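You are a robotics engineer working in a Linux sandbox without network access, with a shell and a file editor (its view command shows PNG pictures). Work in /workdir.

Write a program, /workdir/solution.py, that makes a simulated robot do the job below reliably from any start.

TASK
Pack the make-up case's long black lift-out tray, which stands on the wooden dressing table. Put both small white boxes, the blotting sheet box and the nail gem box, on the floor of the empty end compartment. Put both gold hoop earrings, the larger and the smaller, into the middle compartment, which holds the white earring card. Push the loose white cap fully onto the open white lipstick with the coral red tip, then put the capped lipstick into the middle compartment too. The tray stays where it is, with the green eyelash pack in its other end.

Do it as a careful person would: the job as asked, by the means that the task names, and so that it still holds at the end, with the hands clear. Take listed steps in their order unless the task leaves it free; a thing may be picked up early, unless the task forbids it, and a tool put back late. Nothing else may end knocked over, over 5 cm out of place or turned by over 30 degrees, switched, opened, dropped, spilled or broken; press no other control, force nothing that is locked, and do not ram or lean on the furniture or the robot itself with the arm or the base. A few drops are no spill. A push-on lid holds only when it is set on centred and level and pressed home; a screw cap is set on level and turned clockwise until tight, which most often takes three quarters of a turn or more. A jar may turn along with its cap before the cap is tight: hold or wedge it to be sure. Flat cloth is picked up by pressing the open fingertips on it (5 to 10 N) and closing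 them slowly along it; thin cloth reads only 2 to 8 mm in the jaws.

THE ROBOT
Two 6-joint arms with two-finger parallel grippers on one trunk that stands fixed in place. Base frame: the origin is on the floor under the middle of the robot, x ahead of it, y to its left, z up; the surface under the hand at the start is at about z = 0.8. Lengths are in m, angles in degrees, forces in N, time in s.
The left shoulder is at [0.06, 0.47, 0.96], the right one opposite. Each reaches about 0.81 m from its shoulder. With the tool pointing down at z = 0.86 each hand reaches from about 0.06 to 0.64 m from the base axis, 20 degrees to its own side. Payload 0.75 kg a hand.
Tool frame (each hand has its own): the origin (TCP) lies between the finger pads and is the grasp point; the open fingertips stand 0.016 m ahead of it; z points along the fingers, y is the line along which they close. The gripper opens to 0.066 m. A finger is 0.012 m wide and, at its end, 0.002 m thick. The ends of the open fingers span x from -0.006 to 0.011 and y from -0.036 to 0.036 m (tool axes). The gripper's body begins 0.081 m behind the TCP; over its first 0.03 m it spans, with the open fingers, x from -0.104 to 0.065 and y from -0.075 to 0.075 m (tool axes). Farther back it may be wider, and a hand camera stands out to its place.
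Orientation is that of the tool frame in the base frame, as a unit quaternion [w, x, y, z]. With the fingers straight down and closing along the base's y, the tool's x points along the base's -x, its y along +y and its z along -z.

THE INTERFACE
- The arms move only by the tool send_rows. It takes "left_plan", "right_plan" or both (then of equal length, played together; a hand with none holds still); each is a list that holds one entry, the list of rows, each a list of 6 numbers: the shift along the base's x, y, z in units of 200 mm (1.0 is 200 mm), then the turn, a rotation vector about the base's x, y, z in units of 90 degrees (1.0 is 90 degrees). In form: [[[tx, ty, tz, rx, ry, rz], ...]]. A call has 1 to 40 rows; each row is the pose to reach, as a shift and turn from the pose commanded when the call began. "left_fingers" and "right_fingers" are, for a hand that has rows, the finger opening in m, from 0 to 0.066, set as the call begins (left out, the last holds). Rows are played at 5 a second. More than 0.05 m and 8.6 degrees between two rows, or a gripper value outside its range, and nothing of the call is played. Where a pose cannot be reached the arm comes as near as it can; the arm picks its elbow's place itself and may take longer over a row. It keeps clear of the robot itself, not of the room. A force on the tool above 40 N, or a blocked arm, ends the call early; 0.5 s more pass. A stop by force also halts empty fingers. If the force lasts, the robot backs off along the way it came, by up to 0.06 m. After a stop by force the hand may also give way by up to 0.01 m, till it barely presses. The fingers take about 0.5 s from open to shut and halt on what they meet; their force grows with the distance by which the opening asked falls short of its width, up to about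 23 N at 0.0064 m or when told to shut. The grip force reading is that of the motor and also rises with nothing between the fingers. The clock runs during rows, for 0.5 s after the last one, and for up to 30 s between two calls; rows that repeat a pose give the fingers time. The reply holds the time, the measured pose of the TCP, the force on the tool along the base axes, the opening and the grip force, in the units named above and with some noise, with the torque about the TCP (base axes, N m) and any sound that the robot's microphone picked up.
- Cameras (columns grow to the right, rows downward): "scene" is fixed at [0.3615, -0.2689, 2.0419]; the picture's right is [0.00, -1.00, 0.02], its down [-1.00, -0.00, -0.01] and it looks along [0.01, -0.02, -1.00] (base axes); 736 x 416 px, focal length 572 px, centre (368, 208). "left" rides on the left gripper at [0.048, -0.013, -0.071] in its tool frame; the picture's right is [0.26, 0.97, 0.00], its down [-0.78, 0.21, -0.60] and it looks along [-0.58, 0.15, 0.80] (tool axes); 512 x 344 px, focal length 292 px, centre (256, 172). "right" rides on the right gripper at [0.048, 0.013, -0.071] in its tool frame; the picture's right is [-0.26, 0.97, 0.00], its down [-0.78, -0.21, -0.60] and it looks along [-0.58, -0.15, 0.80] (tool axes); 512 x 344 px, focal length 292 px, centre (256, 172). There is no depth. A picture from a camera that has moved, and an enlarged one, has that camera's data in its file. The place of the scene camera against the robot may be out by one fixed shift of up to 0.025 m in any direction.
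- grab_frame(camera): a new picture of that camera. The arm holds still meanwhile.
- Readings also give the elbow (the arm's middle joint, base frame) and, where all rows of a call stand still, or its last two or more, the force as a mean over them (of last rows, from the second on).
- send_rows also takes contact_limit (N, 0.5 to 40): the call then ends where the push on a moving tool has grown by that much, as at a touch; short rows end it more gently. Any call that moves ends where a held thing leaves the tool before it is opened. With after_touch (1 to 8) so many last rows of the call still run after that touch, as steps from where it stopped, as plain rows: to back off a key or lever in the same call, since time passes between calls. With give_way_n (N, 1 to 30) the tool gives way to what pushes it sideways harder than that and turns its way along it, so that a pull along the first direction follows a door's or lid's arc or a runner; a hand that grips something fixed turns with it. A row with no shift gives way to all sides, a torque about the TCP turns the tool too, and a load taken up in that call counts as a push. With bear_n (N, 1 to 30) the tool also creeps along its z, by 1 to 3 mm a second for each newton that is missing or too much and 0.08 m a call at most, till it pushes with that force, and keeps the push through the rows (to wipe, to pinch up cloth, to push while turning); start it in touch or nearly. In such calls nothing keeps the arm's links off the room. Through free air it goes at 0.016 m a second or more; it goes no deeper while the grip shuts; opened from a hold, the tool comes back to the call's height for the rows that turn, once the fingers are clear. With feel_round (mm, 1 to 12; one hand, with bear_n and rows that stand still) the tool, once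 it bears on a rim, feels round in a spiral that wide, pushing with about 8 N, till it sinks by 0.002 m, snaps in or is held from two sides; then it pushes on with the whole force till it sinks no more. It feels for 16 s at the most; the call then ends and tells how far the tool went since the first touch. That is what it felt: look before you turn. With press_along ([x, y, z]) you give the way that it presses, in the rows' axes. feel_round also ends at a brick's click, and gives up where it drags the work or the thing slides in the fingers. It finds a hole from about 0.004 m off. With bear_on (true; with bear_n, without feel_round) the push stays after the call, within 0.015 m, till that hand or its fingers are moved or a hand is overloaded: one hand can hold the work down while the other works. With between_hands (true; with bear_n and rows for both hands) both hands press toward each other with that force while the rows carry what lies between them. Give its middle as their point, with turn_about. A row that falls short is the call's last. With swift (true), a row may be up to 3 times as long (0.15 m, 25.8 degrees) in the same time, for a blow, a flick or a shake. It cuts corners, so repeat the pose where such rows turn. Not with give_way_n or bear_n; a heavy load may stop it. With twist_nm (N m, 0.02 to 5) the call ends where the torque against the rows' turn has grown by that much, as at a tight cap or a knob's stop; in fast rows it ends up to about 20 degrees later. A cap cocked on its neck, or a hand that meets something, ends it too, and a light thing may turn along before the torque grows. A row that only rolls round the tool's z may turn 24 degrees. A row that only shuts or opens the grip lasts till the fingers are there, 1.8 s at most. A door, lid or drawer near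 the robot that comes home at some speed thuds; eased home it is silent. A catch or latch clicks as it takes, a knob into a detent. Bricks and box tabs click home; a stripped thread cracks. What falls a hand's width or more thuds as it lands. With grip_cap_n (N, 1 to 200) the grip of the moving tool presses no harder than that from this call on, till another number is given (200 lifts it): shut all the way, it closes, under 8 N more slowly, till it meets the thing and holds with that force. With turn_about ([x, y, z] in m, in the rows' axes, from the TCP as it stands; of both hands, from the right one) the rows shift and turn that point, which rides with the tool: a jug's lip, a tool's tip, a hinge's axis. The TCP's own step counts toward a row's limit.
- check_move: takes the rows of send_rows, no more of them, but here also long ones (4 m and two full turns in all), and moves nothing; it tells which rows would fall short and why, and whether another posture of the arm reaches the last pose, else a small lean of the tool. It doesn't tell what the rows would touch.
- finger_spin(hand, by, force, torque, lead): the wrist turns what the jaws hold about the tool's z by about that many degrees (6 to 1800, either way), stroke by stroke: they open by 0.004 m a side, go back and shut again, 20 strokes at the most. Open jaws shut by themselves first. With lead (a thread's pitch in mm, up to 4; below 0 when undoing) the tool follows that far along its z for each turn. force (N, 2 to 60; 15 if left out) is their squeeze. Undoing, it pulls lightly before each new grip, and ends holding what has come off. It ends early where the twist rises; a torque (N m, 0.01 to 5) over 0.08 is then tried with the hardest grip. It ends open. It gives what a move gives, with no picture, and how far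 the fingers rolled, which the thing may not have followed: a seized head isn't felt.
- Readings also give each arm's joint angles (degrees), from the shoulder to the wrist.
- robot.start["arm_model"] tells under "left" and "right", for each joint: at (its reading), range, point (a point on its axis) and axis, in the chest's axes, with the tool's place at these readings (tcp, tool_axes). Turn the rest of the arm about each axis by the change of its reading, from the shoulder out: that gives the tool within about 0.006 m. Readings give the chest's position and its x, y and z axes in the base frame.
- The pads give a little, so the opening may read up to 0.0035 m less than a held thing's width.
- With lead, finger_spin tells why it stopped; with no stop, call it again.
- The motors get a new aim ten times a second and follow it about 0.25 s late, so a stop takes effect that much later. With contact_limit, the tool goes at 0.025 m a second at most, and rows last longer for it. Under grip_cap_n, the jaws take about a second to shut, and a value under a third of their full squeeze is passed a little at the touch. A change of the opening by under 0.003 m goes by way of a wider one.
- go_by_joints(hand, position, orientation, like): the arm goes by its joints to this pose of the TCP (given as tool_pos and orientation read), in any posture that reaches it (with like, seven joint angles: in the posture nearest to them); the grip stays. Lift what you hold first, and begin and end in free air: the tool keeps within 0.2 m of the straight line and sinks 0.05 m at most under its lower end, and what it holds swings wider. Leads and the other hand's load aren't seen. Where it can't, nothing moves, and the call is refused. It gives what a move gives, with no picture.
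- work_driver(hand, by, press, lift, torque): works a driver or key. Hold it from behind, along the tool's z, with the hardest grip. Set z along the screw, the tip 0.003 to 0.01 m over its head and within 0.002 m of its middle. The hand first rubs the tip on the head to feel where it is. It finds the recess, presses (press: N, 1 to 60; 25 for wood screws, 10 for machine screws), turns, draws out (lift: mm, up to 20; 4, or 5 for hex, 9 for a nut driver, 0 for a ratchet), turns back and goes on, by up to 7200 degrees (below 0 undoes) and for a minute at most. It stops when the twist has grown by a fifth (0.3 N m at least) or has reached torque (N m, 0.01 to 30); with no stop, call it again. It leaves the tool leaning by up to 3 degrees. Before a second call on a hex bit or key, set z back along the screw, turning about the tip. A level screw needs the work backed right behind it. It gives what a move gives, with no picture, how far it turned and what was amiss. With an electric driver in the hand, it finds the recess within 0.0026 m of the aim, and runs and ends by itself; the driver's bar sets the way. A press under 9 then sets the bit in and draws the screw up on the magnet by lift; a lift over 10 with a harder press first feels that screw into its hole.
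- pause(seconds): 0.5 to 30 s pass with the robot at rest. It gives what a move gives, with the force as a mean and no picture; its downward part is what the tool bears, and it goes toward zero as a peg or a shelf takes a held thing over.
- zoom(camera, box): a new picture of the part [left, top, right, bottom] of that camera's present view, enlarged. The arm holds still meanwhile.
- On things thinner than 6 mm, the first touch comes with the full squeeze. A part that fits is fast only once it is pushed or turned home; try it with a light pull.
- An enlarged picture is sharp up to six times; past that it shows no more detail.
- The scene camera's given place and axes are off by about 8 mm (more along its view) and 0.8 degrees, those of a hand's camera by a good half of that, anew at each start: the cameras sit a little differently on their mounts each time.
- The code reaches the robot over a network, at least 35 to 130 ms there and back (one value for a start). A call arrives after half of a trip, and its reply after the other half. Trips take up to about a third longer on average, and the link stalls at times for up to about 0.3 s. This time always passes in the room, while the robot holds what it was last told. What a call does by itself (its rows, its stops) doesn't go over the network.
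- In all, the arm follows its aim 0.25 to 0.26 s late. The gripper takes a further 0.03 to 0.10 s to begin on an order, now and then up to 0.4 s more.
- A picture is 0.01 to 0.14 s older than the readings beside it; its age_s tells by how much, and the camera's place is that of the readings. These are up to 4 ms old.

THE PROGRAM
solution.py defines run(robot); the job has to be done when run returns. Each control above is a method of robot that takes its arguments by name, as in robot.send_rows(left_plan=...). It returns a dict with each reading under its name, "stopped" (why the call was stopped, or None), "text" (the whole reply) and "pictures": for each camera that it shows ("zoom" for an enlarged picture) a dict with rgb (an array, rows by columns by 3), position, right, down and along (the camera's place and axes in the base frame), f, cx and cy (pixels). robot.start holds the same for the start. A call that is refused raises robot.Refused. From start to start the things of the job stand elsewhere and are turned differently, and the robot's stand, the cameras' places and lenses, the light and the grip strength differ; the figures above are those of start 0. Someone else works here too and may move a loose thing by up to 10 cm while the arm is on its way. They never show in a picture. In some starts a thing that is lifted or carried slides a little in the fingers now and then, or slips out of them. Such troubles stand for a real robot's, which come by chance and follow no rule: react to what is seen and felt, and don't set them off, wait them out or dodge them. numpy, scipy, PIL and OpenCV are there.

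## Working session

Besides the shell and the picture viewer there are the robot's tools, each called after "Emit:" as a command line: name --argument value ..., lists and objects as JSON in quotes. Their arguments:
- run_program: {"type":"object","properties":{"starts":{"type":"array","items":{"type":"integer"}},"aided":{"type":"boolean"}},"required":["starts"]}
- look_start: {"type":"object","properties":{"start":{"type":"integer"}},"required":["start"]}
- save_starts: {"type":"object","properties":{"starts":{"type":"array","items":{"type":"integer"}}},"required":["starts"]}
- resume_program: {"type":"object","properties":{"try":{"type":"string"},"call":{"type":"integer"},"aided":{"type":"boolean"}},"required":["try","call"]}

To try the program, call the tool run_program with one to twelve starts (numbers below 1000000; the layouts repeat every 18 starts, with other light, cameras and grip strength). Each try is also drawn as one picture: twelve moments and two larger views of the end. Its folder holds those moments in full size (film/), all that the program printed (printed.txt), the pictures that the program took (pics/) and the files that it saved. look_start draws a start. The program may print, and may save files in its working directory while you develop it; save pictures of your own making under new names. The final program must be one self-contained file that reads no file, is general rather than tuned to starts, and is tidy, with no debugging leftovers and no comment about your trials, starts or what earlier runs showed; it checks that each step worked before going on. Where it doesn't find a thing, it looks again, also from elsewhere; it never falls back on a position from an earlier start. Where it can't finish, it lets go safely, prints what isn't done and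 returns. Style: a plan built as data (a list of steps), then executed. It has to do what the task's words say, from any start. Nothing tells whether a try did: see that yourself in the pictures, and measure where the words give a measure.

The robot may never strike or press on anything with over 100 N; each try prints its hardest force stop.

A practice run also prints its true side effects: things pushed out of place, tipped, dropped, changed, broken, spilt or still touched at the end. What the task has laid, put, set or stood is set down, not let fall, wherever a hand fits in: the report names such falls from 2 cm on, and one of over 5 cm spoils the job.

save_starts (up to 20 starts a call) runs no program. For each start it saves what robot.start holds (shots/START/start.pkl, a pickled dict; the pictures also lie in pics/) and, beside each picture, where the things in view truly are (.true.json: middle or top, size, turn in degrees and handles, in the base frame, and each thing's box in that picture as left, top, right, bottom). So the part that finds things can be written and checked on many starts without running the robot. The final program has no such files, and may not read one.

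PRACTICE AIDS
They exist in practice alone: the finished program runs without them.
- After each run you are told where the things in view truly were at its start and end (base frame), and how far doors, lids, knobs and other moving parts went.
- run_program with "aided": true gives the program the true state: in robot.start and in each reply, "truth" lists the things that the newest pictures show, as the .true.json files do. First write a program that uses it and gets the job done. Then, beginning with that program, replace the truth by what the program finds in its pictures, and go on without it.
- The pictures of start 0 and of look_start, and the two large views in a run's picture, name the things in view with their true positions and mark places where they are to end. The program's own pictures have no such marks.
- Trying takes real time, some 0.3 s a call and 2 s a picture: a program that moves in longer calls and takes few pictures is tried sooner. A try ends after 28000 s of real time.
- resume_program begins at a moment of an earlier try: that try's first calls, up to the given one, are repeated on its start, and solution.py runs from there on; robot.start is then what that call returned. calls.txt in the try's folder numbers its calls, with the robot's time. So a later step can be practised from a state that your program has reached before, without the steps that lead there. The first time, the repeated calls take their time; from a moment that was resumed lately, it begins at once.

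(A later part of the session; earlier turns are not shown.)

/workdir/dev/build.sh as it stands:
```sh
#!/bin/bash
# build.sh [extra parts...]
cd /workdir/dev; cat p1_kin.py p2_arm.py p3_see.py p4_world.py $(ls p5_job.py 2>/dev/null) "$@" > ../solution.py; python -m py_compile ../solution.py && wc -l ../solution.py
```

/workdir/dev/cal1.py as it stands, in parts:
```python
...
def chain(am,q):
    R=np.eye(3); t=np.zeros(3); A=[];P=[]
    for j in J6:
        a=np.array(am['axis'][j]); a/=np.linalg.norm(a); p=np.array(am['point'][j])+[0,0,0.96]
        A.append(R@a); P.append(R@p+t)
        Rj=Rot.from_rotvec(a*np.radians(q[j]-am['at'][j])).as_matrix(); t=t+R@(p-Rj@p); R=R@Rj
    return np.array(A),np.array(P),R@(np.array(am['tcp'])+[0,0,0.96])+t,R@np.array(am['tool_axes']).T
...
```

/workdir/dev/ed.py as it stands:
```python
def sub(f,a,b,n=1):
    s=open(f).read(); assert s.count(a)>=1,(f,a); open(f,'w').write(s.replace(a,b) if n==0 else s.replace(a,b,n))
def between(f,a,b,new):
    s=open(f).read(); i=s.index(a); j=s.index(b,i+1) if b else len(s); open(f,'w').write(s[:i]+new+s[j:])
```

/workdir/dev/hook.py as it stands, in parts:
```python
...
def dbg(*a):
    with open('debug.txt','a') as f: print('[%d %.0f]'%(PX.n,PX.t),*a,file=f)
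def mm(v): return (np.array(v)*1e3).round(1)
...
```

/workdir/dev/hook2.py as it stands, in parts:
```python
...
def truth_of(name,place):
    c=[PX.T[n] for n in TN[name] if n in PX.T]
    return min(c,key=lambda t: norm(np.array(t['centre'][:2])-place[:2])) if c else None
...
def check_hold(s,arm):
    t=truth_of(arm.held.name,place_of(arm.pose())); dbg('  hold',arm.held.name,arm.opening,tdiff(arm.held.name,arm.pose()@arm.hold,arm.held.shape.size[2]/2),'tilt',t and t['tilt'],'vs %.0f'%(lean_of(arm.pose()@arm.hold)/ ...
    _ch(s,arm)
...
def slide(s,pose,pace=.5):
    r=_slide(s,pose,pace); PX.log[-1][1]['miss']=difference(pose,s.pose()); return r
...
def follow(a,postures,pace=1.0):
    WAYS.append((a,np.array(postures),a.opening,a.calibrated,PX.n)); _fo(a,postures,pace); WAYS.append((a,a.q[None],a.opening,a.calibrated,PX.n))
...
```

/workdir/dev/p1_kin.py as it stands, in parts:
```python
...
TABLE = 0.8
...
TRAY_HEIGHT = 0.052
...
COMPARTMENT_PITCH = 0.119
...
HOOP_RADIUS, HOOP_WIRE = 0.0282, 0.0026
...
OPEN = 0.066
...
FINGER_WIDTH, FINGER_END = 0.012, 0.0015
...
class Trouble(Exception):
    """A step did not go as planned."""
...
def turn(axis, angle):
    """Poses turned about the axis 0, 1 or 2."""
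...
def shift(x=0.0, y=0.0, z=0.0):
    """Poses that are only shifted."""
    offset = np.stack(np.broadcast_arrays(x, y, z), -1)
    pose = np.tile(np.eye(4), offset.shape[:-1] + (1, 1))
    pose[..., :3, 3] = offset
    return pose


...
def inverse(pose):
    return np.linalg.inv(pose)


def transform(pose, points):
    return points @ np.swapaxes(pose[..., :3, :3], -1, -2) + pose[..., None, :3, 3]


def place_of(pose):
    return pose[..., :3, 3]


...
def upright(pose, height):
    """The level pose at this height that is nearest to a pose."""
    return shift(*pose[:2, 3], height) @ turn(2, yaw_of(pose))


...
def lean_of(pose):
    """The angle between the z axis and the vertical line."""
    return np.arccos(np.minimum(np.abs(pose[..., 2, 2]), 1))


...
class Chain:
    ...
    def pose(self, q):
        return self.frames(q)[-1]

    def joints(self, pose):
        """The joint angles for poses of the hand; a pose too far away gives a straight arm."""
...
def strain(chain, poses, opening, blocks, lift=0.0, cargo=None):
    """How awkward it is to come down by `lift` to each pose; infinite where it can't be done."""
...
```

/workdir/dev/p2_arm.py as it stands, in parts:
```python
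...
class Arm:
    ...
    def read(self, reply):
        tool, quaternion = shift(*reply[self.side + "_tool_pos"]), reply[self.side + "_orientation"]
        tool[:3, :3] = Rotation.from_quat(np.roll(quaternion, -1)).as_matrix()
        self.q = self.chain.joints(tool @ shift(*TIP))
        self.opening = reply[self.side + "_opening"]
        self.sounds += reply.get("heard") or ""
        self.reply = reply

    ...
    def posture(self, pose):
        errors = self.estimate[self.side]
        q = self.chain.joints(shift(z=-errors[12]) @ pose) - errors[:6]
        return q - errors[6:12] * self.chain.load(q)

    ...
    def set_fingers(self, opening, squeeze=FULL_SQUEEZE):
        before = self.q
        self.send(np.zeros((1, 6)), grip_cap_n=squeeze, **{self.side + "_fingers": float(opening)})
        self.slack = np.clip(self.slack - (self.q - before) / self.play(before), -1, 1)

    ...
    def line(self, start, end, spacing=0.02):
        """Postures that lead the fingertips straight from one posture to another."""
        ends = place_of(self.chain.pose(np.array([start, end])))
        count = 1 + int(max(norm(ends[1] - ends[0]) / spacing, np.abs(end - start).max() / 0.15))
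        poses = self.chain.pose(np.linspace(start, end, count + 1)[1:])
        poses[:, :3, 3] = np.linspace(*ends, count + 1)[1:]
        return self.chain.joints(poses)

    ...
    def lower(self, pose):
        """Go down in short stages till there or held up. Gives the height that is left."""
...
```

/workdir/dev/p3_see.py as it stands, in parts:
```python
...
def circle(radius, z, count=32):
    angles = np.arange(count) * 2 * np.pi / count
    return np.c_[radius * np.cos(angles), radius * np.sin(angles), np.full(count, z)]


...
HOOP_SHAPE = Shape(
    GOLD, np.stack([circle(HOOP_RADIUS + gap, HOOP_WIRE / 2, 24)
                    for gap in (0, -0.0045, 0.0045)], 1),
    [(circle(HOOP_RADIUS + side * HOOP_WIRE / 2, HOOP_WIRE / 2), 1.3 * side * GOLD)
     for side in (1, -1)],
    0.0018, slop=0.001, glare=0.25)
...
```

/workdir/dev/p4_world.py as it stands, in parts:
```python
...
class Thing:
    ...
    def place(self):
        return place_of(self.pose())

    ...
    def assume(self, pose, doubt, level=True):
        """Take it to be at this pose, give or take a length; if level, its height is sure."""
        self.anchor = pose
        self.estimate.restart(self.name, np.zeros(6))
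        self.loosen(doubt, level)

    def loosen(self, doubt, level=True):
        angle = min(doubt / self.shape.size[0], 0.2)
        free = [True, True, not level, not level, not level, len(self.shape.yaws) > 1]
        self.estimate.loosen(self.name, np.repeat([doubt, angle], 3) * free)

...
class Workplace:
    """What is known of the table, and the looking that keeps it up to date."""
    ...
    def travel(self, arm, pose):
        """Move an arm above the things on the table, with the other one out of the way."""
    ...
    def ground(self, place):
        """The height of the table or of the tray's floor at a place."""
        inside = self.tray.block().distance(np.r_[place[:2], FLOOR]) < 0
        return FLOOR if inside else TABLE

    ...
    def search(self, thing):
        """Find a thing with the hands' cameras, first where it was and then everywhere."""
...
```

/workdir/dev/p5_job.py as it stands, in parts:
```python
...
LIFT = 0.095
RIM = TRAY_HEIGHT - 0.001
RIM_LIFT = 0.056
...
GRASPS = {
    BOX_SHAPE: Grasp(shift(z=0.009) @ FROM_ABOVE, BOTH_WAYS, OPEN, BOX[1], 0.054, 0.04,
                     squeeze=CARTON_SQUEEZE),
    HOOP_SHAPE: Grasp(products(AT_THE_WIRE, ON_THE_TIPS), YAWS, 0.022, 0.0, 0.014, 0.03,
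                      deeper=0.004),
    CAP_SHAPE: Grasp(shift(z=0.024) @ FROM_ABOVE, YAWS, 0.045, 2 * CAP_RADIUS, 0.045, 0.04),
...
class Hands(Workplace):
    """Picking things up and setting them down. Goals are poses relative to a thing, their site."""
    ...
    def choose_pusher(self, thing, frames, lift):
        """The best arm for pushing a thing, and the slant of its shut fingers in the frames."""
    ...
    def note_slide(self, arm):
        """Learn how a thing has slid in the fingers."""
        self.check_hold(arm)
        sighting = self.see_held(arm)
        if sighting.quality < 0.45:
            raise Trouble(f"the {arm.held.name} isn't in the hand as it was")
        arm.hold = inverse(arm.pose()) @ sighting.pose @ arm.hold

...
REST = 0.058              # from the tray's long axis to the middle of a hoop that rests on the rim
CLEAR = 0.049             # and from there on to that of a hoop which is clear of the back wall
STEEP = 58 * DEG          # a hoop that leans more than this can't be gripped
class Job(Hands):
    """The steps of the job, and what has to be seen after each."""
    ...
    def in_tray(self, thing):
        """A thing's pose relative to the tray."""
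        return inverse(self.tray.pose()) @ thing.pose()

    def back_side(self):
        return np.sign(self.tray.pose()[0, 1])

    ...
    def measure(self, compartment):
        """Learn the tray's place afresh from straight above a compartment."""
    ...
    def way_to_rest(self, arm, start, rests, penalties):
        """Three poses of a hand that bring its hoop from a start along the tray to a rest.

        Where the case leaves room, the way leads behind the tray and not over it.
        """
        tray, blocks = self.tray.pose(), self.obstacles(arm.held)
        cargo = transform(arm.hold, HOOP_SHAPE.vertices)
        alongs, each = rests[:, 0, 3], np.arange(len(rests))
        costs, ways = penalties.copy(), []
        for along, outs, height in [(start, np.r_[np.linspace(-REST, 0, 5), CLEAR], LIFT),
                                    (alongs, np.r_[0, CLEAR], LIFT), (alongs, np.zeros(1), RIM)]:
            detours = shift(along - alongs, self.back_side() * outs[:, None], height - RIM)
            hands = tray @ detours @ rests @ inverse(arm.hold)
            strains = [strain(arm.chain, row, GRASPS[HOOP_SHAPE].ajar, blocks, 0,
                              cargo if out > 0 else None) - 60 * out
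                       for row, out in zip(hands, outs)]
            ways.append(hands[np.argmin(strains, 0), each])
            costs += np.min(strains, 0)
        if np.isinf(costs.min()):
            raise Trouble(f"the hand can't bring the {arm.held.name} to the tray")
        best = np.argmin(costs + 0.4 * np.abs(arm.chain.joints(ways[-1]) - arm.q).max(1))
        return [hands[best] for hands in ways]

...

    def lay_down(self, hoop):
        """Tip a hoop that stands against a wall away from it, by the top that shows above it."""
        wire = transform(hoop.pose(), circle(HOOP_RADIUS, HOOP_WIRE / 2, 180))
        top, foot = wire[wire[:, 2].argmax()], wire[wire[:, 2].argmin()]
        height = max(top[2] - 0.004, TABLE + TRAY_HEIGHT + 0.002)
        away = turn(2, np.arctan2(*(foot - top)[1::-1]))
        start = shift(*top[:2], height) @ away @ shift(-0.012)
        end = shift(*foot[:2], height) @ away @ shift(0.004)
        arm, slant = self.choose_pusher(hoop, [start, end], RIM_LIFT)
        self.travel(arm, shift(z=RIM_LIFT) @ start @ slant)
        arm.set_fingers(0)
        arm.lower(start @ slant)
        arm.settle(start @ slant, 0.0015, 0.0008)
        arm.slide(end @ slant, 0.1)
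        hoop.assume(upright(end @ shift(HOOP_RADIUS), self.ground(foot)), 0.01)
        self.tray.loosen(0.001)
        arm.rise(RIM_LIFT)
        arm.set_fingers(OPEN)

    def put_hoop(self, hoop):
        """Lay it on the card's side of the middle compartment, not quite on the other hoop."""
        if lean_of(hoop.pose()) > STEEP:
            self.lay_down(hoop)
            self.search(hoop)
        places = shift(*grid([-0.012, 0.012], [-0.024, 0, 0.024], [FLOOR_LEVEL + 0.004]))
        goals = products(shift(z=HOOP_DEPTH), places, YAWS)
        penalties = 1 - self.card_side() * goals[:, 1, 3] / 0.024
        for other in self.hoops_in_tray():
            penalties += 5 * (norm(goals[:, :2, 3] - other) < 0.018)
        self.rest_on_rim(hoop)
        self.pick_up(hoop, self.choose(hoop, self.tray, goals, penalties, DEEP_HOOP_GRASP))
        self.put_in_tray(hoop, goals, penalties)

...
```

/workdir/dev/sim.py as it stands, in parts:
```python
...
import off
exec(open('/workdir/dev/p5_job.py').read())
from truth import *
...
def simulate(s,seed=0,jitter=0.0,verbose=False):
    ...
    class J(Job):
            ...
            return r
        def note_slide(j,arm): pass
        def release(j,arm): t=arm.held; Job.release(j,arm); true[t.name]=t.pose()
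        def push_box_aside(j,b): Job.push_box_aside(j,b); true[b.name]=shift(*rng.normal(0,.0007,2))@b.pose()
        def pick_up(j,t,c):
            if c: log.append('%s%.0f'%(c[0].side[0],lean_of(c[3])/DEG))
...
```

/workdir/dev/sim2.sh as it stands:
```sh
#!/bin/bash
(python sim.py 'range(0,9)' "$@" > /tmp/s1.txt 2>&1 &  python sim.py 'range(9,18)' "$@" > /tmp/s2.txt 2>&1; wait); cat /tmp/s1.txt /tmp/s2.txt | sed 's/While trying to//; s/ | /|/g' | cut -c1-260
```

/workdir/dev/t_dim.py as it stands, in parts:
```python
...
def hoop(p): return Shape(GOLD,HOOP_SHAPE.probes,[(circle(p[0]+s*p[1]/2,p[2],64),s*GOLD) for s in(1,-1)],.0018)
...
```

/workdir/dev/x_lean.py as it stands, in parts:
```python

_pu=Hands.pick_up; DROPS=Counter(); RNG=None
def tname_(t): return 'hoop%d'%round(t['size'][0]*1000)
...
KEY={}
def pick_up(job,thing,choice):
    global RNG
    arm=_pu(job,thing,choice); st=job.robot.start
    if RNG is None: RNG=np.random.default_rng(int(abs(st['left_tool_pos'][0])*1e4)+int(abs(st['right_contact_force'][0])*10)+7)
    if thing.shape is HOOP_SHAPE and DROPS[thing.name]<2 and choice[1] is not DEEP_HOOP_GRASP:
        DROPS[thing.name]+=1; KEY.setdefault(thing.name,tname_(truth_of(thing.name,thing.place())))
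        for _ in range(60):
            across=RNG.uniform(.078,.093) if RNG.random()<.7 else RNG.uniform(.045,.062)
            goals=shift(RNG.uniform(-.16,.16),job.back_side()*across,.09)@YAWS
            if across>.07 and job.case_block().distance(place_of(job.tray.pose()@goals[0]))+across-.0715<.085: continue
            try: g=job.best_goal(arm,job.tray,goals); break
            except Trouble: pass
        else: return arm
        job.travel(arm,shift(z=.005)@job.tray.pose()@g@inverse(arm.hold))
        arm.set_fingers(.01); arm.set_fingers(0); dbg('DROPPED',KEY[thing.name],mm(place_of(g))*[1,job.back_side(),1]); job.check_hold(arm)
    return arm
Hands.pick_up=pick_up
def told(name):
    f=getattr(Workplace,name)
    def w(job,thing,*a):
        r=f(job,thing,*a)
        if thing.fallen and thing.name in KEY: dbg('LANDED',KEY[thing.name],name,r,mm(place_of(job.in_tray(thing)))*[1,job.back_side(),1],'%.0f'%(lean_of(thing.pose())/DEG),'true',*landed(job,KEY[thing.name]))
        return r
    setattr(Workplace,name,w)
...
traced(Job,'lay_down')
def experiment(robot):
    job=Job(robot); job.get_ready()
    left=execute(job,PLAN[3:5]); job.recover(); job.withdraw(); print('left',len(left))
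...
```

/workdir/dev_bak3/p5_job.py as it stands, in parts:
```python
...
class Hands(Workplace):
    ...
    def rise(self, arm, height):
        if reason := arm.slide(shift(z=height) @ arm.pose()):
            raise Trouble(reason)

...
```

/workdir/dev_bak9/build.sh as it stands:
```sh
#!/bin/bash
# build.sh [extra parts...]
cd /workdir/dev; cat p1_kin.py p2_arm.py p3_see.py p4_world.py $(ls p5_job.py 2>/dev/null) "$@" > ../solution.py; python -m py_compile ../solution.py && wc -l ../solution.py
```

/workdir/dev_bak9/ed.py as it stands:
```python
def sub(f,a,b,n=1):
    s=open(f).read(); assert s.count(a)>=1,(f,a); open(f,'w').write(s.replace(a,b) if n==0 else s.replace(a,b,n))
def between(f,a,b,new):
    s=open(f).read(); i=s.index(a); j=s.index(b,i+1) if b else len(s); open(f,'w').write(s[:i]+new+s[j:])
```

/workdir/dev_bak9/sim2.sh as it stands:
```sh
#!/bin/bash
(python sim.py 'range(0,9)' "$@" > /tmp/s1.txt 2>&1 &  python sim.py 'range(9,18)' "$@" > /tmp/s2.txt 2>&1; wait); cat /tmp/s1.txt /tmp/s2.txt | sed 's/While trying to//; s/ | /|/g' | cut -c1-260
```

```bash
cd /workdir/dev; cat > /tmp/e3.py <<'E'
from ed import sub
a=open('p5_job.py').read(); i=a.index('    def lay_down('); j=a.index('    def put_hoop(')
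open('p5_job.py','w').write(a[:i]+'''    def lay_down(self, hoop):
        """Tip a hoop that stands against a wall away from it, by the top that shows above it."""
        wire = transform(hoop.pose(), circle(HOOP_RADIUS, HOOP_WIRE / 2, 180))
        top, foot = wire[wire[:, 2].argmax()], wire[wire[:, 2].argmin()]
        height = max(top[2] - 0.005, TABLE + TRAY_HEIGHT + 0.0015)
        away = turn(2, np.arctan2(foot[1] - top[1], foot[0] - top[0]))
        start = shift(*top[:2], height) @ away @ shift(-0.012)
        end = shift(*foot[:2], height + 0.001) @ away @ shift(0.006)
        arm, slant = self.choose_pusher(hoop, [start, end], RIM_LIFT)
        hand = shift(z=FINGER_WIDTH / 2 * np.sin(lean_of(slant))) @ slant
        self.travel(arm, shift(z=RIM_LIFT) @ start @ hand)
        arm.set_fingers(0)
        for spare in (0, 0.001, 0.002):
            if arm.lower(shift(z=spare) @ start @ hand) + spare > -0.001:
                break
            arm.rise(0.015)
        else:
            raise Trouble("the fingers come too low to pass over the rim")
        arm.slide(end @ hand, 0.1)
        hoop.assume(upright(end @ shift(HOOP_RADIUS), self.ground(foot)), 0.01)
        arm.rise(RIM_LIFT)
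        arm.set_fingers(OPEN)
        self.tray.loosen(0.005)
        self.measure(np.copysign(COMPARTMENT_PITCH, self.in_tray(hoop)[0, 3]))

'''+a[j:])
sub('p5_job.py','''        if lean_of(hoop.pose()) > STEEP:
            self.lay_down(hoop)
            self.search(hoop)
''','''        if lean_of(hoop.pose()) > STEEP:
            self.lay_down(hoop)
            return
''')
sub('p5_job.py','''        cargo = transform(arm.hold, HOOP_SHAPE.vertices)
''','''        wire = transform(arm.hold, HOOP_SHAPE.vertices)
''')
sub('p5_job.py','''        for along, outs, height in [(start, np.r_[np.linspace(-REST, 0, 5), CLEAR], LIFT),
                                    (alongs, np.r_[0, CLEAR], LIFT), (alongs, np.zeros(1), RIM)]:''','''        for along, outs, height, cargo in [
                (start, np.r_[np.linspace(-REST, 0, 5), CLEAR], LIFT, wire),
                (alongs, np.r_[0, CLEAR], LIFT, wire), (alongs, np.zeros(1), RIM, None)]:''')
sub('p5_job.py','''            strains = [strain(arm.chain, row, GRASPS[HOOP_SHAPE].ajar, blocks, 0,
                              cargo if out > 0 else None) - 60 * out
''','''            strains = [strain(arm.chain, row, GRASPS[HOOP_SHAPE].ajar, blocks, 0, cargo) - 60 * out
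''')
sub('sim.py','''        def note_slide(j,arm): pass
''','''        def note_slide(j,arm): pass
        def way_to_rest(j,arm,*a):
            r=Job.way_to_rest(j,arm,*a); log.append('way '+','.join('%.0f'%(1e3*j.back_side()*(inverse(j.tray.pose())@h@arm.hold)[1,3]) for h in r[:2])); return r
''')
E
PYTHONPATH=. python /tmp/e3.py; sed -n '/^def lean_of/,/^def products/p' p1_kin.py; time ./sim2.sh '[0]'
```

```text
def lean_of(pose):
    """The angle between the z axis and the vertical line."""
    return np.arccos(np.minimum(np.abs(pose[..., 2, 2]), 1))


def products(*batches):
0 0 OK t=261 cpu 11 ready r|r0|r15|r15|way 107,107|r5|r0|way 107,107|ROLL -208|OVER second hoop 43/402 roll -208|TIGHT second hoop 0.43 ends [1.   0.43]|r0|r0
1 0 OK t=269 cpu 12 ready lr|l0|l0|l0|way 107,58|l0|r0|way 107,58|r5|r0
2 0 OK t=265 cpu 11 ready lr|l0|l0|l15|way 107,58|l5|r5|way 107,107|r5|r15
3 0 OK t=335 cpu 14 ready lr|l5|l0|l0|way 107,58|l5|r20|way 107,58|l5|r0| put the capped lipstick into the middle compartment: the hand can't bring the lipstick to its place.|r20
4 0 OK t=265 cpu 11 ready lr|l10|l0|l30|way 107,58|r10|r15|way 29,58|r15|TIGHT None 0.42 ends [0.54 0.42]|r0
5 0 OK t=264 cpu 10 TIGHT None 0.32 ends [0.09 1.  ]|ready lr|l0|l0|l25|way 107,58|r5|r5|way 58,58|r0|r0
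6 0 OK t=347 cpu 11 ready lr|l10|r0|l10|r0|l10|way 107,58|r5|r0|way 107,58|r5|r10
7 0 OK t=272 cpu 9 ready l|l0|l0|l5|way 107,107|l5|l25|TIGHT None 0.43 ends [0.7  0.52]|way 107,107|ROLL -282|l5|l0
8 0 OK t=268 cpu 9 ready lr|l10|l0|l30|way 107,58|r5|r5|way 58,58|r0|r0
9 0 OK t=325 cpu 15 ready lr|l5|r0|l5|r0|l0|way 107,58|l5|r0|way 107,58|TIGHT second hoop 0.35 ends [1.   0.47]|TIGHT second hoop 0.41 ends [0.47 1.  ]|r5|r0
10 0 OK t=284 cpu 12 ready lr|l0|l0|l20|way 107,58|r5|r0|way 107,107|r5|r25
11 0 OK t=281 cpu 10 ready lr|l0|l0|l25|way 107,58|l20|r0|way 107,58|r5|r0
12 0 OK t=273 cpu 12 ready lr|l5|l0|l25|way 107,58|r5|r15|way 107,58|r5|r0
13 0 OK t=270 cpu 12 ready lr|l0|l0|l25|way 107,107|r5|r0|way 107,107|r0|r0
14 0 OK t=272 cpu 11 ready lr|l0|l0|l10|way 107,58|l10|r5|way 58,58|r5|r10
15 0 OK t=272 cpu 11 TIGHT None 0.35 ends [-0.41  1.  ]|ready lr|l5|l0|l25|way 107,107|l5|r0|way 107,58|r5|r0
16 0 OK t=327 cpu 11 ready lr|l5|r0|l5|r0|l0|way 107,107|r5|r0|way 107,107|ROLL -114|r5|r10
17 0 OK t=280 cpu 8 ready lr|l10|l5|l35|way 107,58|r5|r10|way 58,58|r5|r0
real	1m43.990s
user	3m13.257s
sys	0m5.523s
```

```bash
cd /workdir/dev; PYTHONPATH=. python - <<'E'
from ed import sub
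sub('p5_job.py','0, cargo) - 60 * out','0, cargo) - 45 * out')
sub('p5_job.py','''        best = np.argmin(costs + 0.4 * np.abs(arm.chain.joints(ways[-1]) - arm.q).max(1))''','''        best = np.argmin(costs + 0.3 * np.abs(arm.chain.joints(ways[-1]) - arm.q).max(1) ** 2)''')
E
./sim2.sh '[0]' | cut -c1-200; ./sim2.sh '[3]' 0.08 | grep -v "^[0-9]* 3 OK[^RFO]*$" | cut -c1-240
```

```text
0 0 OK t=254 cpu 8 ready r|r0|r15|r15|way 107,107|r5|r0|way 58,58|ROLL -115|OVER second hoop 33/359 roll -115|r0|r0
1 0 OK t=269 cpu 10 ready lr|l0|l0|l0|way 107,58|l0|r0|way 107,58|r5|r0
2 0 OK t=265 cpu 9 ready lr|l0|l0|l15|way 107,58|l5|r5|way 107,107|r5|r15
3 0 OK t=335 cpu 11 ready lr|l5|l0|l0|way 107,58|l5|r20|way 107,58|l5|r0| put the capped lipstick into the middle compartment: the hand can't bring the lipstick to its place.|r20
4 0 OK t=265 cpu 9 ready lr|l10|l0|l30|way 107,58|r10|r15|way 29,58|r15|TIGHT None 0.42 ends [0.54 0.42]|r0
5 0 OK t=264 cpu 10 TIGHT None 0.32 ends [0.09 1.  ]|ready lr|l0|l0|l25|way 107,58|r5|r5|way 58,58|r0|r0
6 0 OK t=347 cpu 12 ready lr|l10|r0|l10|r0|l10|way 107,58|r5|r0|way 107,58|r5|r10
7 0 OK t=260 cpu 8 ready l|l0|l0|l5|way 107,107|l5|l25|TIGHT None 0.43 ends [0.7  0.52]|way 107,107|l5|l0
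8 0 OK t=268 cpu 10 ready lr|l10|l0|l30|way 107,58|r5|r5|way 58,58|r0|r0
9 0 OK t=325 cpu 10 ready lr|l5|r0|l5|r0|l0|way 107,58|l5|r0|way 107,58|TIGHT second hoop 0.35 ends [1.   0.47]|TIGHT second hoop 0.41 ends [0.47 1.  ]|r5|r0
10 0 OK t=284 cpu 11 ready lr|l0|l0|l20|way 107,58|r5|r0|way 107,107|r5|r25
11 0 OK t=281 cpu 11 ready lr|l0|l0|l25|way 107,58|l20|r0|way 107,58|r5|r0
12 0 OK t=273 cpu 9 ready lr|l5|l0|l25|way 107,58|r5|r15|way 107,58|r5|r0
13 0 OK t=270 cpu 10 ready lr|l0|l0|l25|way 107,107|r5|r0|way 107,107|r0|r0
14 0 OK t=272 cpu 9 ready lr|l0|l0|l10|way 107,58|l10|r5|way 58,58|r5|r10
15 0 OK t=272 cpu 11 TIGHT None 0.35 ends [-0.41  1.  ]|ready lr|l5|l0|l25|way 107,107|l5|r0|way 107,58|r5|r0
16 0 OK t=327 cpu 12 ready lr|l5|r0|l5|r0|l0|way 107,107|r5|r0|way 107,107|ROLL -114|r5|r10
17 0 OK t=280 cpu 12 ready lr|l10|l5|l35|way 107,58|r5|r10|way 58,58|r5|r0
0 3 OK t=254 cpu 9 moved cap to [ 0.27 -0.71]|ready r|r15|r0|r0|way 58,58|ROLL -115|OVER first hoop 33/359 roll -115|r5|r15|way 107,107|r5|r0
```

```bash
cd /workdir/dev; python - <<'E'
a=open('x_lean.py').read(); i=a.index('def pick_up('); j=a.index('def told(')
a=a[:i]+'''_w=Job.way_to_rest
def way_to_rest(job,arm,*x):
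    global RNG
    r=_w(job,arm,*x); st=job.robot.start; thing=arm.held
    if RNG is None: RNG=np.random.default_rng(int(abs(st['left_tool_pos'][0])*1e4)+int(abs(st['right_contact_force'][0])*10)+9)
    KEY.setdefault(thing.name,tname_(truth_of(thing.name,thing.place())))
    if DROPS[thing.name]<1:
        DROPS[thing.name]+=1; job.travel(arm,r[0]); ps=arm.line(arm.q,arm.posture(r[1]),.004); arm.follow(ps[:1+int(len(ps)*RNG.uniform(.25,.85))])
        at=mm(place_of(inverse(job.tray.pose())@arm.pose()@arm.hold)*[1,job.back_side(),1])
        arm.set_fingers(.01); arm.set_fingers(0); dbg('DROPPED',KEY[thing.name],at); job.check_hold(arm)
    return r
Job.way_to_rest=way_to_rest
'''+a[j:a.index('def experiment')]+'TRIES=2\n'
open('x_lean2.py','w').write(a.replace('_pu=Hands.pick_up; ','').replace("TRIES=2\n",'''_se=Workplace.search; LOST=[]
def search(job,thing):
    if LOST: raise Trouble('lost before')
    try: _se(job,thing)
    except Trouble: LOST.append(1); raise
Workplace.search=search
'''))
E
./build.sh hook.py hook2.py x_lean2.py
```

```text
2202 ../solution.py
```

Emit:
run_program --starts '[1,5,11,14,4,6]' --aided true

```text
start 1: the program ran to its end; ended at 762 s after 410 calls; force stops 0; side effects: top tray was pushed out of place; top tray is still touched; picture: runs/045_start1/film.png
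truly, at the start (base frame, m): blotting sheet box middle [0.309, 0.293, 0.811], turned 160.0 degrees; lift-out tray card compartment top [0.354, 0.143, 0.803], turned -99.0 degrees; nail gem box middle [0.427, 0.452, 0.811], turned 64.0 degrees; hoop earring middle [0.499, -0.341, 0.802], turned -79.0 degrees; lift-out tray jewellery compartment top [0.335, 0.025, 0.803], turned -99.0 degrees; hoop earring middle [0.526, 0.204, 0.802], turned -97.0 degrees; lipstick middle [0.33, -0.276, 0.833], turned -17.0 degrees; lipstick cap middle [0.27, -0.2, 0.823], turned -90.0 degrees; false eyelash pack middle [0.316, -0.093, 0.812], turned -97.0 degrees; lift-out tray middle [0.335, 0.025, 0.826], turned -99.0 degrees; earring card middle [0.363, 0.021, 0.803], turned -85.0 degrees; make-up case left latch middle [0.532, -0.034, 1.267], turned to -0.0 degrees (shut 0.0, open 120.0); bronzer compact lid middle [0.54, 0.3, 0.813], turned to -0.0 degrees (shut 0.0, open 120.0); bronzer compact middle [0.54, 0.3, 0.804], turned -90.0 degrees; make-up case plain lid middle [0.672, -0.129, 1.139], turned to -0.0 degrees (shut 0.0, open 92.0); make-up case handle lid middle [0.672, 0.068, 1.14], turned to -0.0 degrees (shut 0.0, open 92.0)
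truly, at the end (base frame, m): blotting sheet box middle [0.18, 0.139, 0.846], turned 127.0 degrees; lift-out tray card compartment top [0.147, 0.117, 0.84], turned -55.0 degrees; nail gem box middle [0.137, 0.107, 0.853], turned 124.0 degrees; hoop earring middle [0.419, -0.137, 0.802], turned 124.0 degrees; lift-out tray jewellery compartment top [0.215, 0.02, 0.829], turned -55.0 degrees; hoop earring middle [0.526, 0.204, 0.802], turned -97.0 degrees; lipstick middle [0.33, -0.276, 0.833], turned -17.0 degrees; lipstick cap middle [0.27, -0.2, 0.823], turned -90.0 degrees; lift-out tray middle [0.219, 0.02, 0.852], turned -55.0 degrees; earring card middle [0.239, 0.037, 0.826], turned -41.0 degrees; false eyelash pack middle [0.286, -0.076, 0.827], turned -52.0 degrees
truly, parts that move: make-up case left latch turns from 0 (shut) to 120 (open) degrees: -0 at the start, -0 to -0 on the way, -0 at the end; bronzer compact lid turns from 0 (shut) to 120 (open) degrees: -0 at the start, -0 to -0 on the way, -0 at the end; make-up case plain lid turns from 0 (shut) to 92 (open) degrees: -0 at the start, -0 to -0 on the way, -0 at the end; make-up case handle lid turns from 0 (shut) to 92 (open) degrees: -0 at the start, -0 to -0 on the way, -0 at the end; straightener arm turns from 0 (shut) to 7 (open) degrees: -0 at the start, -0 to -0 on the way, -0 at the end; make-up case handle turns from 0 (shut) to 88 (open) degrees: 0 at the start, 0 to 0 on the way, 0 at the end; straightener switch slides from 0 (shut) to 10 (open) mm: 0 at the start, 0 to 0 on the way, 0 at the end
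While trying to put the first box into the end compartment: the first box isn't seen where it was.
While trying to put the first hoop into the middle compartment: the first hoop isn't in the hand.
While trying to put the first hoop into the middle compartment: the first hoop isn't in the hand.
While trying to put the first hoop into the middle compartment: stopped in row 7 (right hand): the held thing left the tool; the commanded pose is now the measured one.
While trying to put the first hoop into the middle compartment: the first hoop isn't seen where it was.
While trying to put the first box into the end compartment: the first box can't be found.
While trying to put the first box into the end compartment: lost before.
While trying to put the first box into the end compartment: lost before.
While trying to put the first box into the end compartment: lost before.
Not done: put the first box into the end compartment; push the first box aside; put the second box into the end compartment; put the first hoop into the middle compartment; put the second hoop into the middle compartment; push the cap onto the lipstick; put the capped lipstick into the middle compartment

start 5: the program ran to its end; ended at 746 s after 474 calls; force stops 0; side effects: none; picture: runs/045_start5/film.png
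truly, at the start (base frame, m): blotting sheet box middle [0.306, 0.246, 0.811], turned 115.0 degrees; lift-out tray card compartment top [0.35, 0.019, 0.803], turned -90.0 degrees; nail gem box middle [0.388, 0.141, 0.811], turned 106.0 degrees; hoop earring middle [0.443, -0.516, 0.802], turned -104.0 degrees; lift-out tray jewellery compartment top [0.35, -0.1, 0.803], turned -90.0 degrees; hoop earring middle [0.477, 0.06, 0.802], turned 86.0 degrees; lipstick middle [0.298, -0.389, 0.833], turned 104.0 degrees; lipstick cap middle [0.27, -0.35, 0.823], turned -90.0 degrees; lift-out tray middle [0.35, -0.1, 0.826], turned -90.0 degrees; earring card middle [0.378, -0.1, 0.803], turned -76.0 degrees; false eyelash pack middle [0.35, -0.219, 0.812], turned -88.0 degrees; bronzer compact lid middle [0.54, 0.15, 0.813], turned to -0.0 degrees (shut 0.0, open 120.0); bronzer compact middle [0.54, 0.15, 0.804], turned -90.0 degrees; make-up case left latch middle [0.532, -0.184, 1.267], turned to -0.0 degrees (shut 0.0, open 120.0); make-up case plain lid middle [0.672, -0.279, 1.139], turned to -0.0 degrees (shut 0.0, open 92.0); rinsing bowl middle [0.54, 0.29, 0.828], turned -90.0 degrees
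truly, at the end (base frame, m): blotting sheet box middle [0.391, 0.026, 0.814], turned 90.0 degrees; lift-out tray card compartment top [0.348, 0.025, 0.803], turned -89.0 degrees; nail gem box middle [0.328, 0.023, 0.814], turned 91.0 degrees; hoop earring middle [0.378, -0.108, 0.805], turned 2.0 degrees; lift-out tray jewellery compartment top [0.349, -0.094, 0.803], turned -89.0 degrees; hoop earring middle [0.371, -0.088, 0.808], turned -164.0 degrees; lipstick middle [0.312, -0.126, 0.836], turned 148.0 degrees; lipstick cap middle [0.312, -0.126, 0.853], turned -66.0 degrees; false eyelash pack middle [0.349, -0.212, 0.812], turned -86.0 degrees; lift-out tray middle [0.349, -0.094, 0.826], turned -89.0 degrees; earring card middle [0.378, -0.094, 0.803], turned -75.0 degrees
truly, parts that move: bronzer compact lid turns from 0 (shut) to 120 (open) degrees: -0 at the start, -0 to -0 on the way, -0 at the end; make-up case left latch turns from 0 (shut) to 120 (open) degrees: -0 at the start, -0 to -0 on the way, -0 at the end; make-up case plain lid turns from 0 (shut) to 92 (open) degrees: -0 at the start, -0 to -0 on the way, -0 at the end; make-up case handle lid turns from 0 (shut) to 92 (open) degrees: -0 at the start, -0 to -0 on the way, -0 at the end
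While trying to put the first hoop into the middle compartment: stopped in row 7 (right hand): the held thing left the tool; the commanded pose is now the measured one.
While trying to put the first hoop into the middle compartment: the first hoop isn't in the hand.
While trying to put the first hoop into the middle compartment: stopped in row 7 (right hand): the held thing left the tool; the commanded pose is now the measured one.
While trying to put the second hoop into the middle compartment: the second hoop isn't in the hand.
The tray is packed.

start 11: the program ran to its end; ended at 408 s after 222 calls; force stops 0; side effects: hoop was dropped, not set down; hoop earring was let fall 9 cm into its place; picture: runs/045_start11/film.png
truly, at the start (base frame, m): blotting sheet box middle [0.448, 0.368, 0.811], turned -52.0 degrees; lift-out tray card compartment top [0.409, 0.082, 0.803], turned -102.0 degrees; nail gem box middle [0.458, 0.241, 0.811], turned 177.0 degrees; hoop earring middle [0.489, -0.292, 0.802], turned -10.0 degrees; lift-out tray jewellery compartment top [0.385, -0.035, 0.803], turned -102.0 degrees; hoop earring middle [0.591, 0.123, 0.802], turned -165.0 degrees; lipstick middle [0.387, -0.388, 0.833], turned -147.0 degrees; lipstick cap middle [0.32, -0.25, 0.823], turned -90.0 degrees; false eyelash pack middle [0.361, -0.152, 0.812], turned -100.0 degrees; lift-out tray middle [0.385, -0.035, 0.826], turned -102.0 degrees; earring card middle [0.412, -0.041, 0.803], turned -88.0 degrees; make-up case left latch middle [0.582, -0.084, 1.267], turned to -0.0 degrees (shut 0.0, open 120.0); eyeshadow palette lid middle [0.656, -0.142, 1.052], turned to -0.0 degrees (shut 0.0, open 120.0); make-up case plain lid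 middle [0.722, -0.179, 1.139], turned to -0.0 degrees (shut 0.0, open 92.0); make-up case upper plain-side tray middle [0.722, -0.143, 1.045], slid to 0.0 (shut 0.0, open 0.115); make-up case handle lid middle [0.722, 0.018, 1.14], turned to -0.0 degrees (shut 0.0, open 92.0)
truly, at the end (base frame, m): blotting sheet box middle [0.389, 0.082, 0.814], turned -101.0 degrees; lift-out tray card compartment top [0.409, 0.081, 0.803], turned -102.0 degrees; nail gem box middle [0.448, 0.073, 0.814], turned 79.0 degrees; hoop earring middle [0.489, -0.292, 0.802], turned -10.0 degrees; lift-out tray jewellery compartment top [0.385, -0.035, 0.803], turned -102.0 degrees; hoop earring middle [0.502, 0.03, 0.802], turned -31.0 degrees; lipstick middle [0.387, -0.388, 0.833], turned -147.0 degrees; lipstick cap middle [0.32, -0.25, 0.823], turned -90.0 degrees; false eyelash pack middle [0.361, -0.152, 0.812], turned -100.0 degrees; lift-out tray middle [0.385, -0.035, 0.826], turned -102.0 degrees; earring card middle [0.413, -0.041, 0.803], turned -88.0 degrees
truly, parts that move: make-up case left latch turns from 0 (shut) to 120 (open) degrees: -0 at the start, -0 to -0 on the way, -0 at the end; eyeshadow palette lid turns from 0 (shut) to 120 (open) degrees: -0 at the start, -0 to -0 on the way, -0 at the end; make-up case plain lid turns from 0 (shut) to 92 (open) degrees: -0 at the start, -0 to -0 on the way, -0 at the end; make-up case upper plain-side tray slides from 0 (shut) to 115 (open) mm: 0 at the start, 0 to 0 on the way, 0 at the end; make-up case handle lid turns from 0 (shut) to 92 (open) degrees: -0 at the start, -0 to -0 on the way, -0 at the end; bronzer compact lid turns from 0 (shut) to 120 (open) degrees: -0 at the start, -0 to -0 on the way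, -0 at the end; straightener arm turns from 0 (shut) to 7 (open) degrees: -0 at the start, -0 to -0 on the way, -0 at the end
While trying to put the first hoop into the middle compartment: the first hoop isn't in the hand.
While trying to put the first hoop into the middle compartment: no hand can take the first hoop to its place.
While trying to put the first hoop into the middle compartment: no hand can take the first hoop to its place.
While trying to put the first hoop into the middle compartment: no hand can take the first hoop to its place.
While trying to put the first hoop into the middle compartment: no hand can take the first hoop to its place.
Not done: put the first hoop into the middle compartment; put the second hoop into the middle compartment; push the cap onto the lipstick; put the capped lipstick into the middle compartment

start 14: the program ran to its end; ended at 693 s after 440 calls; force stops 0; side effects: none; picture: runs/045_start14/film.png
truly, at the start (base frame, m): blotting sheet box middle [0.343, 0.249, 0.811], turned 16.0 degrees; lift-out tray card compartment top [0.372, 0.075, 0.803], turned -90.0 degrees; nail gem box middle [0.478, 0.302, 0.811], turned -141.0 degrees; hoop earring middle [0.48, -0.321, 0.802], turned -104.0 degrees; lift-out tray jewellery compartment top [0.371, -0.044, 0.803], turned -90.0 degrees; hoop earring middle [0.527, 0.125, 0.802], turned 92.0 degrees; lipstick middle [0.473, -0.265, 0.833], turned -73.0 degrees; lipstick cap middle [0.32, -0.25, 0.823], turned -90.0 degrees; lift-out tray middle [0.371, -0.044, 0.826], turned -90.0 degrees; false eyelash pack middle [0.37, -0.163, 0.812], turned -88.0 degrees; earring card middle [0.399, -0.044, 0.803], turned -76.0 degrees; make-up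 case left latch middle [0.582, -0.084, 1.267], turned to -0.0 degrees (shut 0.0, open 120.0); eyeshadow palette lid middle [0.656, -0.142, 1.052], turned to -0.0 degrees (shut 0.0, open 120.0); make-up case plain lid middle [0.722, -0.179, 1.139], turned to -0.0 degrees (shut 0.0, open 92.0); make-up case handle lid middle [0.722, 0.018, 1.14], turned to -0.0 degrees (shut 0.0, open 92.0); bronzer compact lid middle [0.59, 0.25, 0.813], turned to -0.0 degrees (shut 0.0, open 120.0)
truly, at the end (base frame, m): blotting sheet box middle [0.415, 0.072, 0.814], turned -90.0 degrees; lift-out tray card compartment top [0.372, 0.075, 0.803], turned -90.0 degrees; nail gem box middle [0.352, 0.074, 0.814], turned 90.0 degrees; hoop earring middle [0.397, -0.058, 0.808], turned 62.0 degrees; lift-out tray jewellery compartment top [0.371, -0.044, 0.803], turned -90.0 degrees; hoop earring middle [0.396, -0.033, 0.805], turned 87.0 degrees; lipstick middle [0.331, -0.045, 0.836], turned -14.0 degrees; lipstick cap middle [0.331, -0.045, 0.853], turned -31.0 degrees; false eyelash pack middle [0.37, -0.163, 0.812], turned -88.0 degrees; lift-out tray middle [0.371, -0.044, 0.826], turned -90.0 degrees; earring card middle [0.399, -0.044, 0.803], turned -76.0 degrees
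truly, parts that move: make-up case left latch turns from 0 (shut) to 120 (open) degrees: -0 at the start, -0 to -0 on the way, -0 at the end; eyeshadow palette lid turns from 0 (shut) to 120 (open) degrees: -0 at the start, -0 to -0 on the way, -0 at the end; make-up case plain lid turns from 0 (shut) to 92 (open) degrees: -0 at the start, -0 to -0 on the way, -0 at the end; make-up case handle lid turns from 0 (shut) to 92 (open) degrees: -0 at the start, -0 to -0 on the way, -0 at the end; bronzer compact lid turns from 0 (shut) to 120 (open) degrees: -0 at the start, -0 to -0 on the way, -0 at the end
While trying to put the first hoop into the middle compartment: the first hoop isn't in the hand.
While trying to put the second hoop into the middle compartment: the second hoop isn't in the hand.
While trying to put the second hoop into the middle compartment: the fingers met something on the way down to the second hoop.
The tray is packed.

start 4: the program ran to its end; ended at 688 s after 445 calls; force stops 0; side effects: none; picture: runs/045_start4/film.png
truly, at the start (base frame, m): blotting sheet box middle [0.255, 0.349, 0.811], turned 119.0 degrees; lift-out tray card compartment top [0.345, 0.058, 0.803], turned -82.0 degrees; nail gem box middle [0.341, 0.223, 0.811], turned 12.0 degrees; hoop earring middle [0.466, -0.424, 0.802], turned 179.0 degrees; lift-out tray jewellery compartment top [0.362, -0.06, 0.803], turned -82.0 degrees; hoop earring middle [0.579, 0.069, 0.802], turned -163.0 degrees; lipstick middle [0.231, -0.251, 0.833], turned 147.0 degrees; false eyelash pack middle [0.379, -0.178, 0.812], turned -80.0 degrees; lift-out tray middle [0.362, -0.06, 0.826], turned -82.0 degrees; lipstick cap middle [0.27, -0.3, 0.823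], turned -90.0 degrees; earring card middle [0.39, -0.056, 0.803], turned -68.0 degrees; bronzer compact lid middle [0.54, 0.2, 0.813], turned to -0.0 degrees (shut 0.0, open 120.0); bronzer compact middle [0.54, 0.2, 0.804], turned -90.0 degrees; rinsing bowl middle [0.54, 0.34, 0.828], turned -90.0 degrees; make-up case plain lid middle [0.672, -0.229, 1.139], turned to -0.0 degrees (shut 0.0, open 92.0); brow gel cap middle [0.63, 0.191, 0.808], turned 90.0 degrees
truly, at the end (base frame, m): blotting sheet box middle [0.326, 0.057, 0.814], turned -81.0 degrees; lift-out tray card compartment top [0.345, 0.058, 0.803], turned -82.0 degrees; nail gem box middle [0.388, 0.063, 0.814], turned -81.0 degrees; hoop earring middle [0.388, -0.067, 0.808], turned -96.0 degrees; lift-out tray jewellery compartment top [0.363, -0.06, 0.803], turned -82.0 degrees; hoop earring middle [0.384, -0.039, 0.805], turned -103.0 degrees; lipstick middle [0.328, -0.087, 0.836], turned 155.0 degrees; lipstick cap middle [0.328, -0.087, 0.853], turned -67.0 degrees; false eyelash pack middle [0.378, -0.177, 0.812], turned -79.0 degrees; lift-out tray middle [0.363, -0.06, 0.826], turned -82.0 degrees; earring card middle [0.39, -0.055, 0.803], turned -67.0 degrees
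truly, parts that move: bronzer compact lid turns from 0 (shut) to 120 (open) degrees: -0 at the start, -0 to -0 on the way, -0 at the end; make-up case plain lid turns from 0 (shut) to 92 (open) degrees: -0 at the start, -0 to -0 on the way, -0 at the end; make-up case handle lid turns from 0 (shut) to 92 (open) degrees: -0 at the start, -0 to -0 on the way, -0 at the end; straightener arm turns from 0 (shut) to 7 (open) degrees: -0 at the start, -0 to -0 on the way, -0 at the end
While trying to put the first hoop into the middle compartment: stopped in row 9 (left hand): the held thing left the tool; the commanded pose is now the measured one.
While trying to put the second hoop into the middle compartment: stopped in row 7 (right hand): the held thing left the tool; the commanded pose is now the measured one.
While trying to put the second hoop into the middle compartment: stopped in row 6 (right hand): the held thing left the tool; the commanded pose is now the measured one.
While trying to put the second hoop into the middle compartment: the second hoop isn't in the hand.
The tray is packed.

start 6: the program ran to its end; ended at 698 s after 465 calls; force stops 0; side effects: none; picture: runs/045_start6/film.png
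truly, at the start (base frame, m): blotting sheet box middle [0.32, 0.193, 0.811], turned -85.0 degrees; lift-out tray card compartment top [0.297, -0.166, 0.803], turned 76.0 degrees; nail gem box middle [0.389, 0.304, 0.811], turned 1.0 degrees; hoop earring middle [0.572, -0.403, 0.802], turned -89.0 degrees; lift-out tray jewellery compartment top [0.326, -0.05, 0.803], turned 76.0 degrees; hoop earring middle [0.525, 0.088, 0.802], turned 171.0 degrees; lipstick middle [0.408, -0.293, 0.833], turned 37.0 degrees; lipstick cap middle [0.27, -0.3, 0.823], turned -90.0 degrees; false eyelash pack middle [0.355, 0.065, 0.812], turned 78.0 degrees; lift-out tray middle [0.326, -0.05, 0.826], turned 76.0 degrees; earring card middle [0.299, -0.043, 0.803], turned 90.0 degrees; make-up case left latch middle [0.532, -0.134, 1.267], turned to -0.0 degrees (shut 0.0, open 120.0); make-up case plain lid middle [0.672, -0.229, 1.139], turned to -0.0 degrees (shut 0.0, open 92.0); bronzer compact lid middle [0.54, 0.2, 0.813], turned to -0.0 degrees (shut 0.0, open 120.0); bronzer compact middle [0.54, 0.2, 0.804], turned -90.0 degrees; make-up case handle lid middle [0.672, -0.032, 1.14], turned to -0.0 degrees (shut 0.0, open 92.0)
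truly, at the end (base frame, m): blotting sheet box middle [0.338, -0.177, 0.814], turned -104.0 degrees; lift-out tray card compartment top [0.296, -0.165, 0.803], turned 76.0 degrees; nail gem box middle [0.278, -0.159, 0.814], turned -104.0 degrees; hoop earring middle [0.308, -0.032, 0.808], turned -14.0 degrees; lift-out tray jewellery compartment top [0.325, -0.05, 0.803], turned 76.0 degrees; hoop earring middle [0.302, -0.055, 0.805], turned -74.0 degrees; lipstick middle [0.356, -0.081, 0.836], turned 68.0 degrees; lipstick cap middle [0.356, -0.081, 0.853], turned -101.0 degrees; earring card middle [0.298, -0.043, 0.803], turned 90.0 degrees; lift-out tray middle [0.325, -0.05, 0.826], turned 76.0 degrees; false eyelash pack middle [0.354, 0.065, 0.812], turned 78.0 degrees
truly, parts that move: make-up case left latch turns from 0 (shut) to 120 (open) degrees: -0 at the start, -0 to -0 on the way, -0 at the end; make-up case plain lid turns from 0 (shut) to 92 (open) degrees: -0 at the start, -0 to -0 on the way, -0 at the end; bronzer compact lid turns from 0 (shut) to 120 (open) degrees: -0 at the start, -0 to -0 on the way, -0 at the end; make-up case handle lid turns from 0 (shut) to 92 (open) degrees: -0 at the start, -0 to -0 on the way, -0 at the end; make-up case handle turns from 0 (shut) to 88 (open) degrees: 0 at the start, 0 to 0 on the way, 0 at the end
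While trying to put the first hoop into the middle compartment: the first hoop isn't in the hand.
While trying to put the second hoop into the middle compartment: the second hoop isn't in the hand.
The tray is packed.
```

```bash
cd /workdir/runs; cp ../clean_042.py ../solution.py; for d in 045_start*; do echo "== $d"; grep -h "LANDED.*True\|DROPPED\|lay_down" $d/debug.txt | sed 's/ tray .*//; s/  */ /g' | cut -c1-130; done
```

```text
== 045_start1
[168 267] DROPPED hoop62 [144.7 85.9 95.9]
[199 352] LANDED hoop62 search_leaning True [146. 81.9 27.4] 68 true [143. 83.6 28. ] tilt 66
[199 352] lay_down first hoop
[219 384] LANDED hoop62 search_tumbled True [150.3 97.8 30.5] 89 true [150.5 95.4 31. ] tilt 90
[219 384] lay_down first hoop
[240 428] LANDED hoop62 search_tumbled True [141.7 129.6 0.7] 1 true [143.4 129.6 2. ] tilt 180
[270 480] LANDED hoop62 search_tumbled True [143.2 129.4 -0.4] 0 true [145.4 129.9 2. ] tilt 180
[300 538] LANDED hoop62 search_tumbled True [141.3 101.5 0.5] 3 true [144.4 102.5 2. ] tilt 180
== 045_start11
[159 251] DROPPED hoop60 [-100.2 72.2 95.4]
[175 280] LANDED hoop60 search_tumbled True [-87.7 102.4 0.2] 3 true [-87. 101.7 2. ] tilt 180
[189 314] LANDED hoop60 search_tumbled True [-87.6 102.2 0.3] 4 true [-87. 101.7 2. ] tilt 180
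[205 356] LANDED hoop60 search_tumbled True [-87.8 102.9 0.4] 7 true [-86.9 101.8 2. ] tilt 180
[221 397] LANDED hoop60 search_tumbled True [-87.5 101.9 -0.6] 3 true [-86.9 101.8 2. ] tilt 180
== 045_start14
[172 266] DROPPED hoop60 [-74.3 61.7 93.4]
[188 293] LANDED hoop60 search_tumbled True [-71.8 57.9 51. ] 3 true [-70.5 57.4 52. ] tilt 4
[250 386] DROPPED hoop62 [120.3 59.8 96.7]
[271 427] LANDED hoop62 search_tumbled True [118.7 59. 39.7] 56 true [120.6 58.8 41. ] tilt 57
[323 517] LANDED hoop62 search_tumbled True [60.1 62.6 51.3] 4 true [61.5 63.5 53. ] tilt 4
== 045_start4
[194 302] LANDED hoop60 search_tumbled True [-151.7 181.5 -1. ] 2 true [-152.7 183.6 2. ] tilt 0
[318 506] DROPPED hoop62 [166.3 36.8 95.9]
[339 542] LANDED hoop62 search_tumbled True [158.1 35.6 37.6] 40 true [155.3 35.7 38. ] tilt 37
== 045_start5
[200 313] DROPPED hoop62 [148.9 57. 96.4]
[218 342] LANDED hoop62 search_tumbled True [196.2 100.4 -0.6] 1 true [198.2 102.5 2. ] tilt 180
[252 407] LANDED hoop62 search_tumbled True [90. 61.3 41.5] 60 true [91.5 61.7 42. ] tilt 120
[252 407] lay_down first hoop
[273 454] LANDED hoop62 search_tumbled True [92.2 51.9 36.3] 44 true [91.8 52.4 37. ] tilt 134
[337 559] DROPPED hoop60 [-79.7 68.7 93. ]
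[356 588] LANDED hoop60 search_tumbled True [-75.2 70.8 50.8] 1 true [-75.3 68.6 53. ] tilt 0
== 045_start6
[261 388] DROPPED hoop60 [104.2 73.8 94.5]
[279 417] LANDED hoop60 search_tumbled True [112. 112.2 -1.8] 5 true [112.4 112.2 2. ] tilt 180
[342 521] DROPPED hoop62 [-91.8 68.8 93.4]
[361 551] LANDED hoop62 search_tumbled True [-90.1 69. 54. ] 1 true [-90.6 70.9 53. ] tilt 0
```

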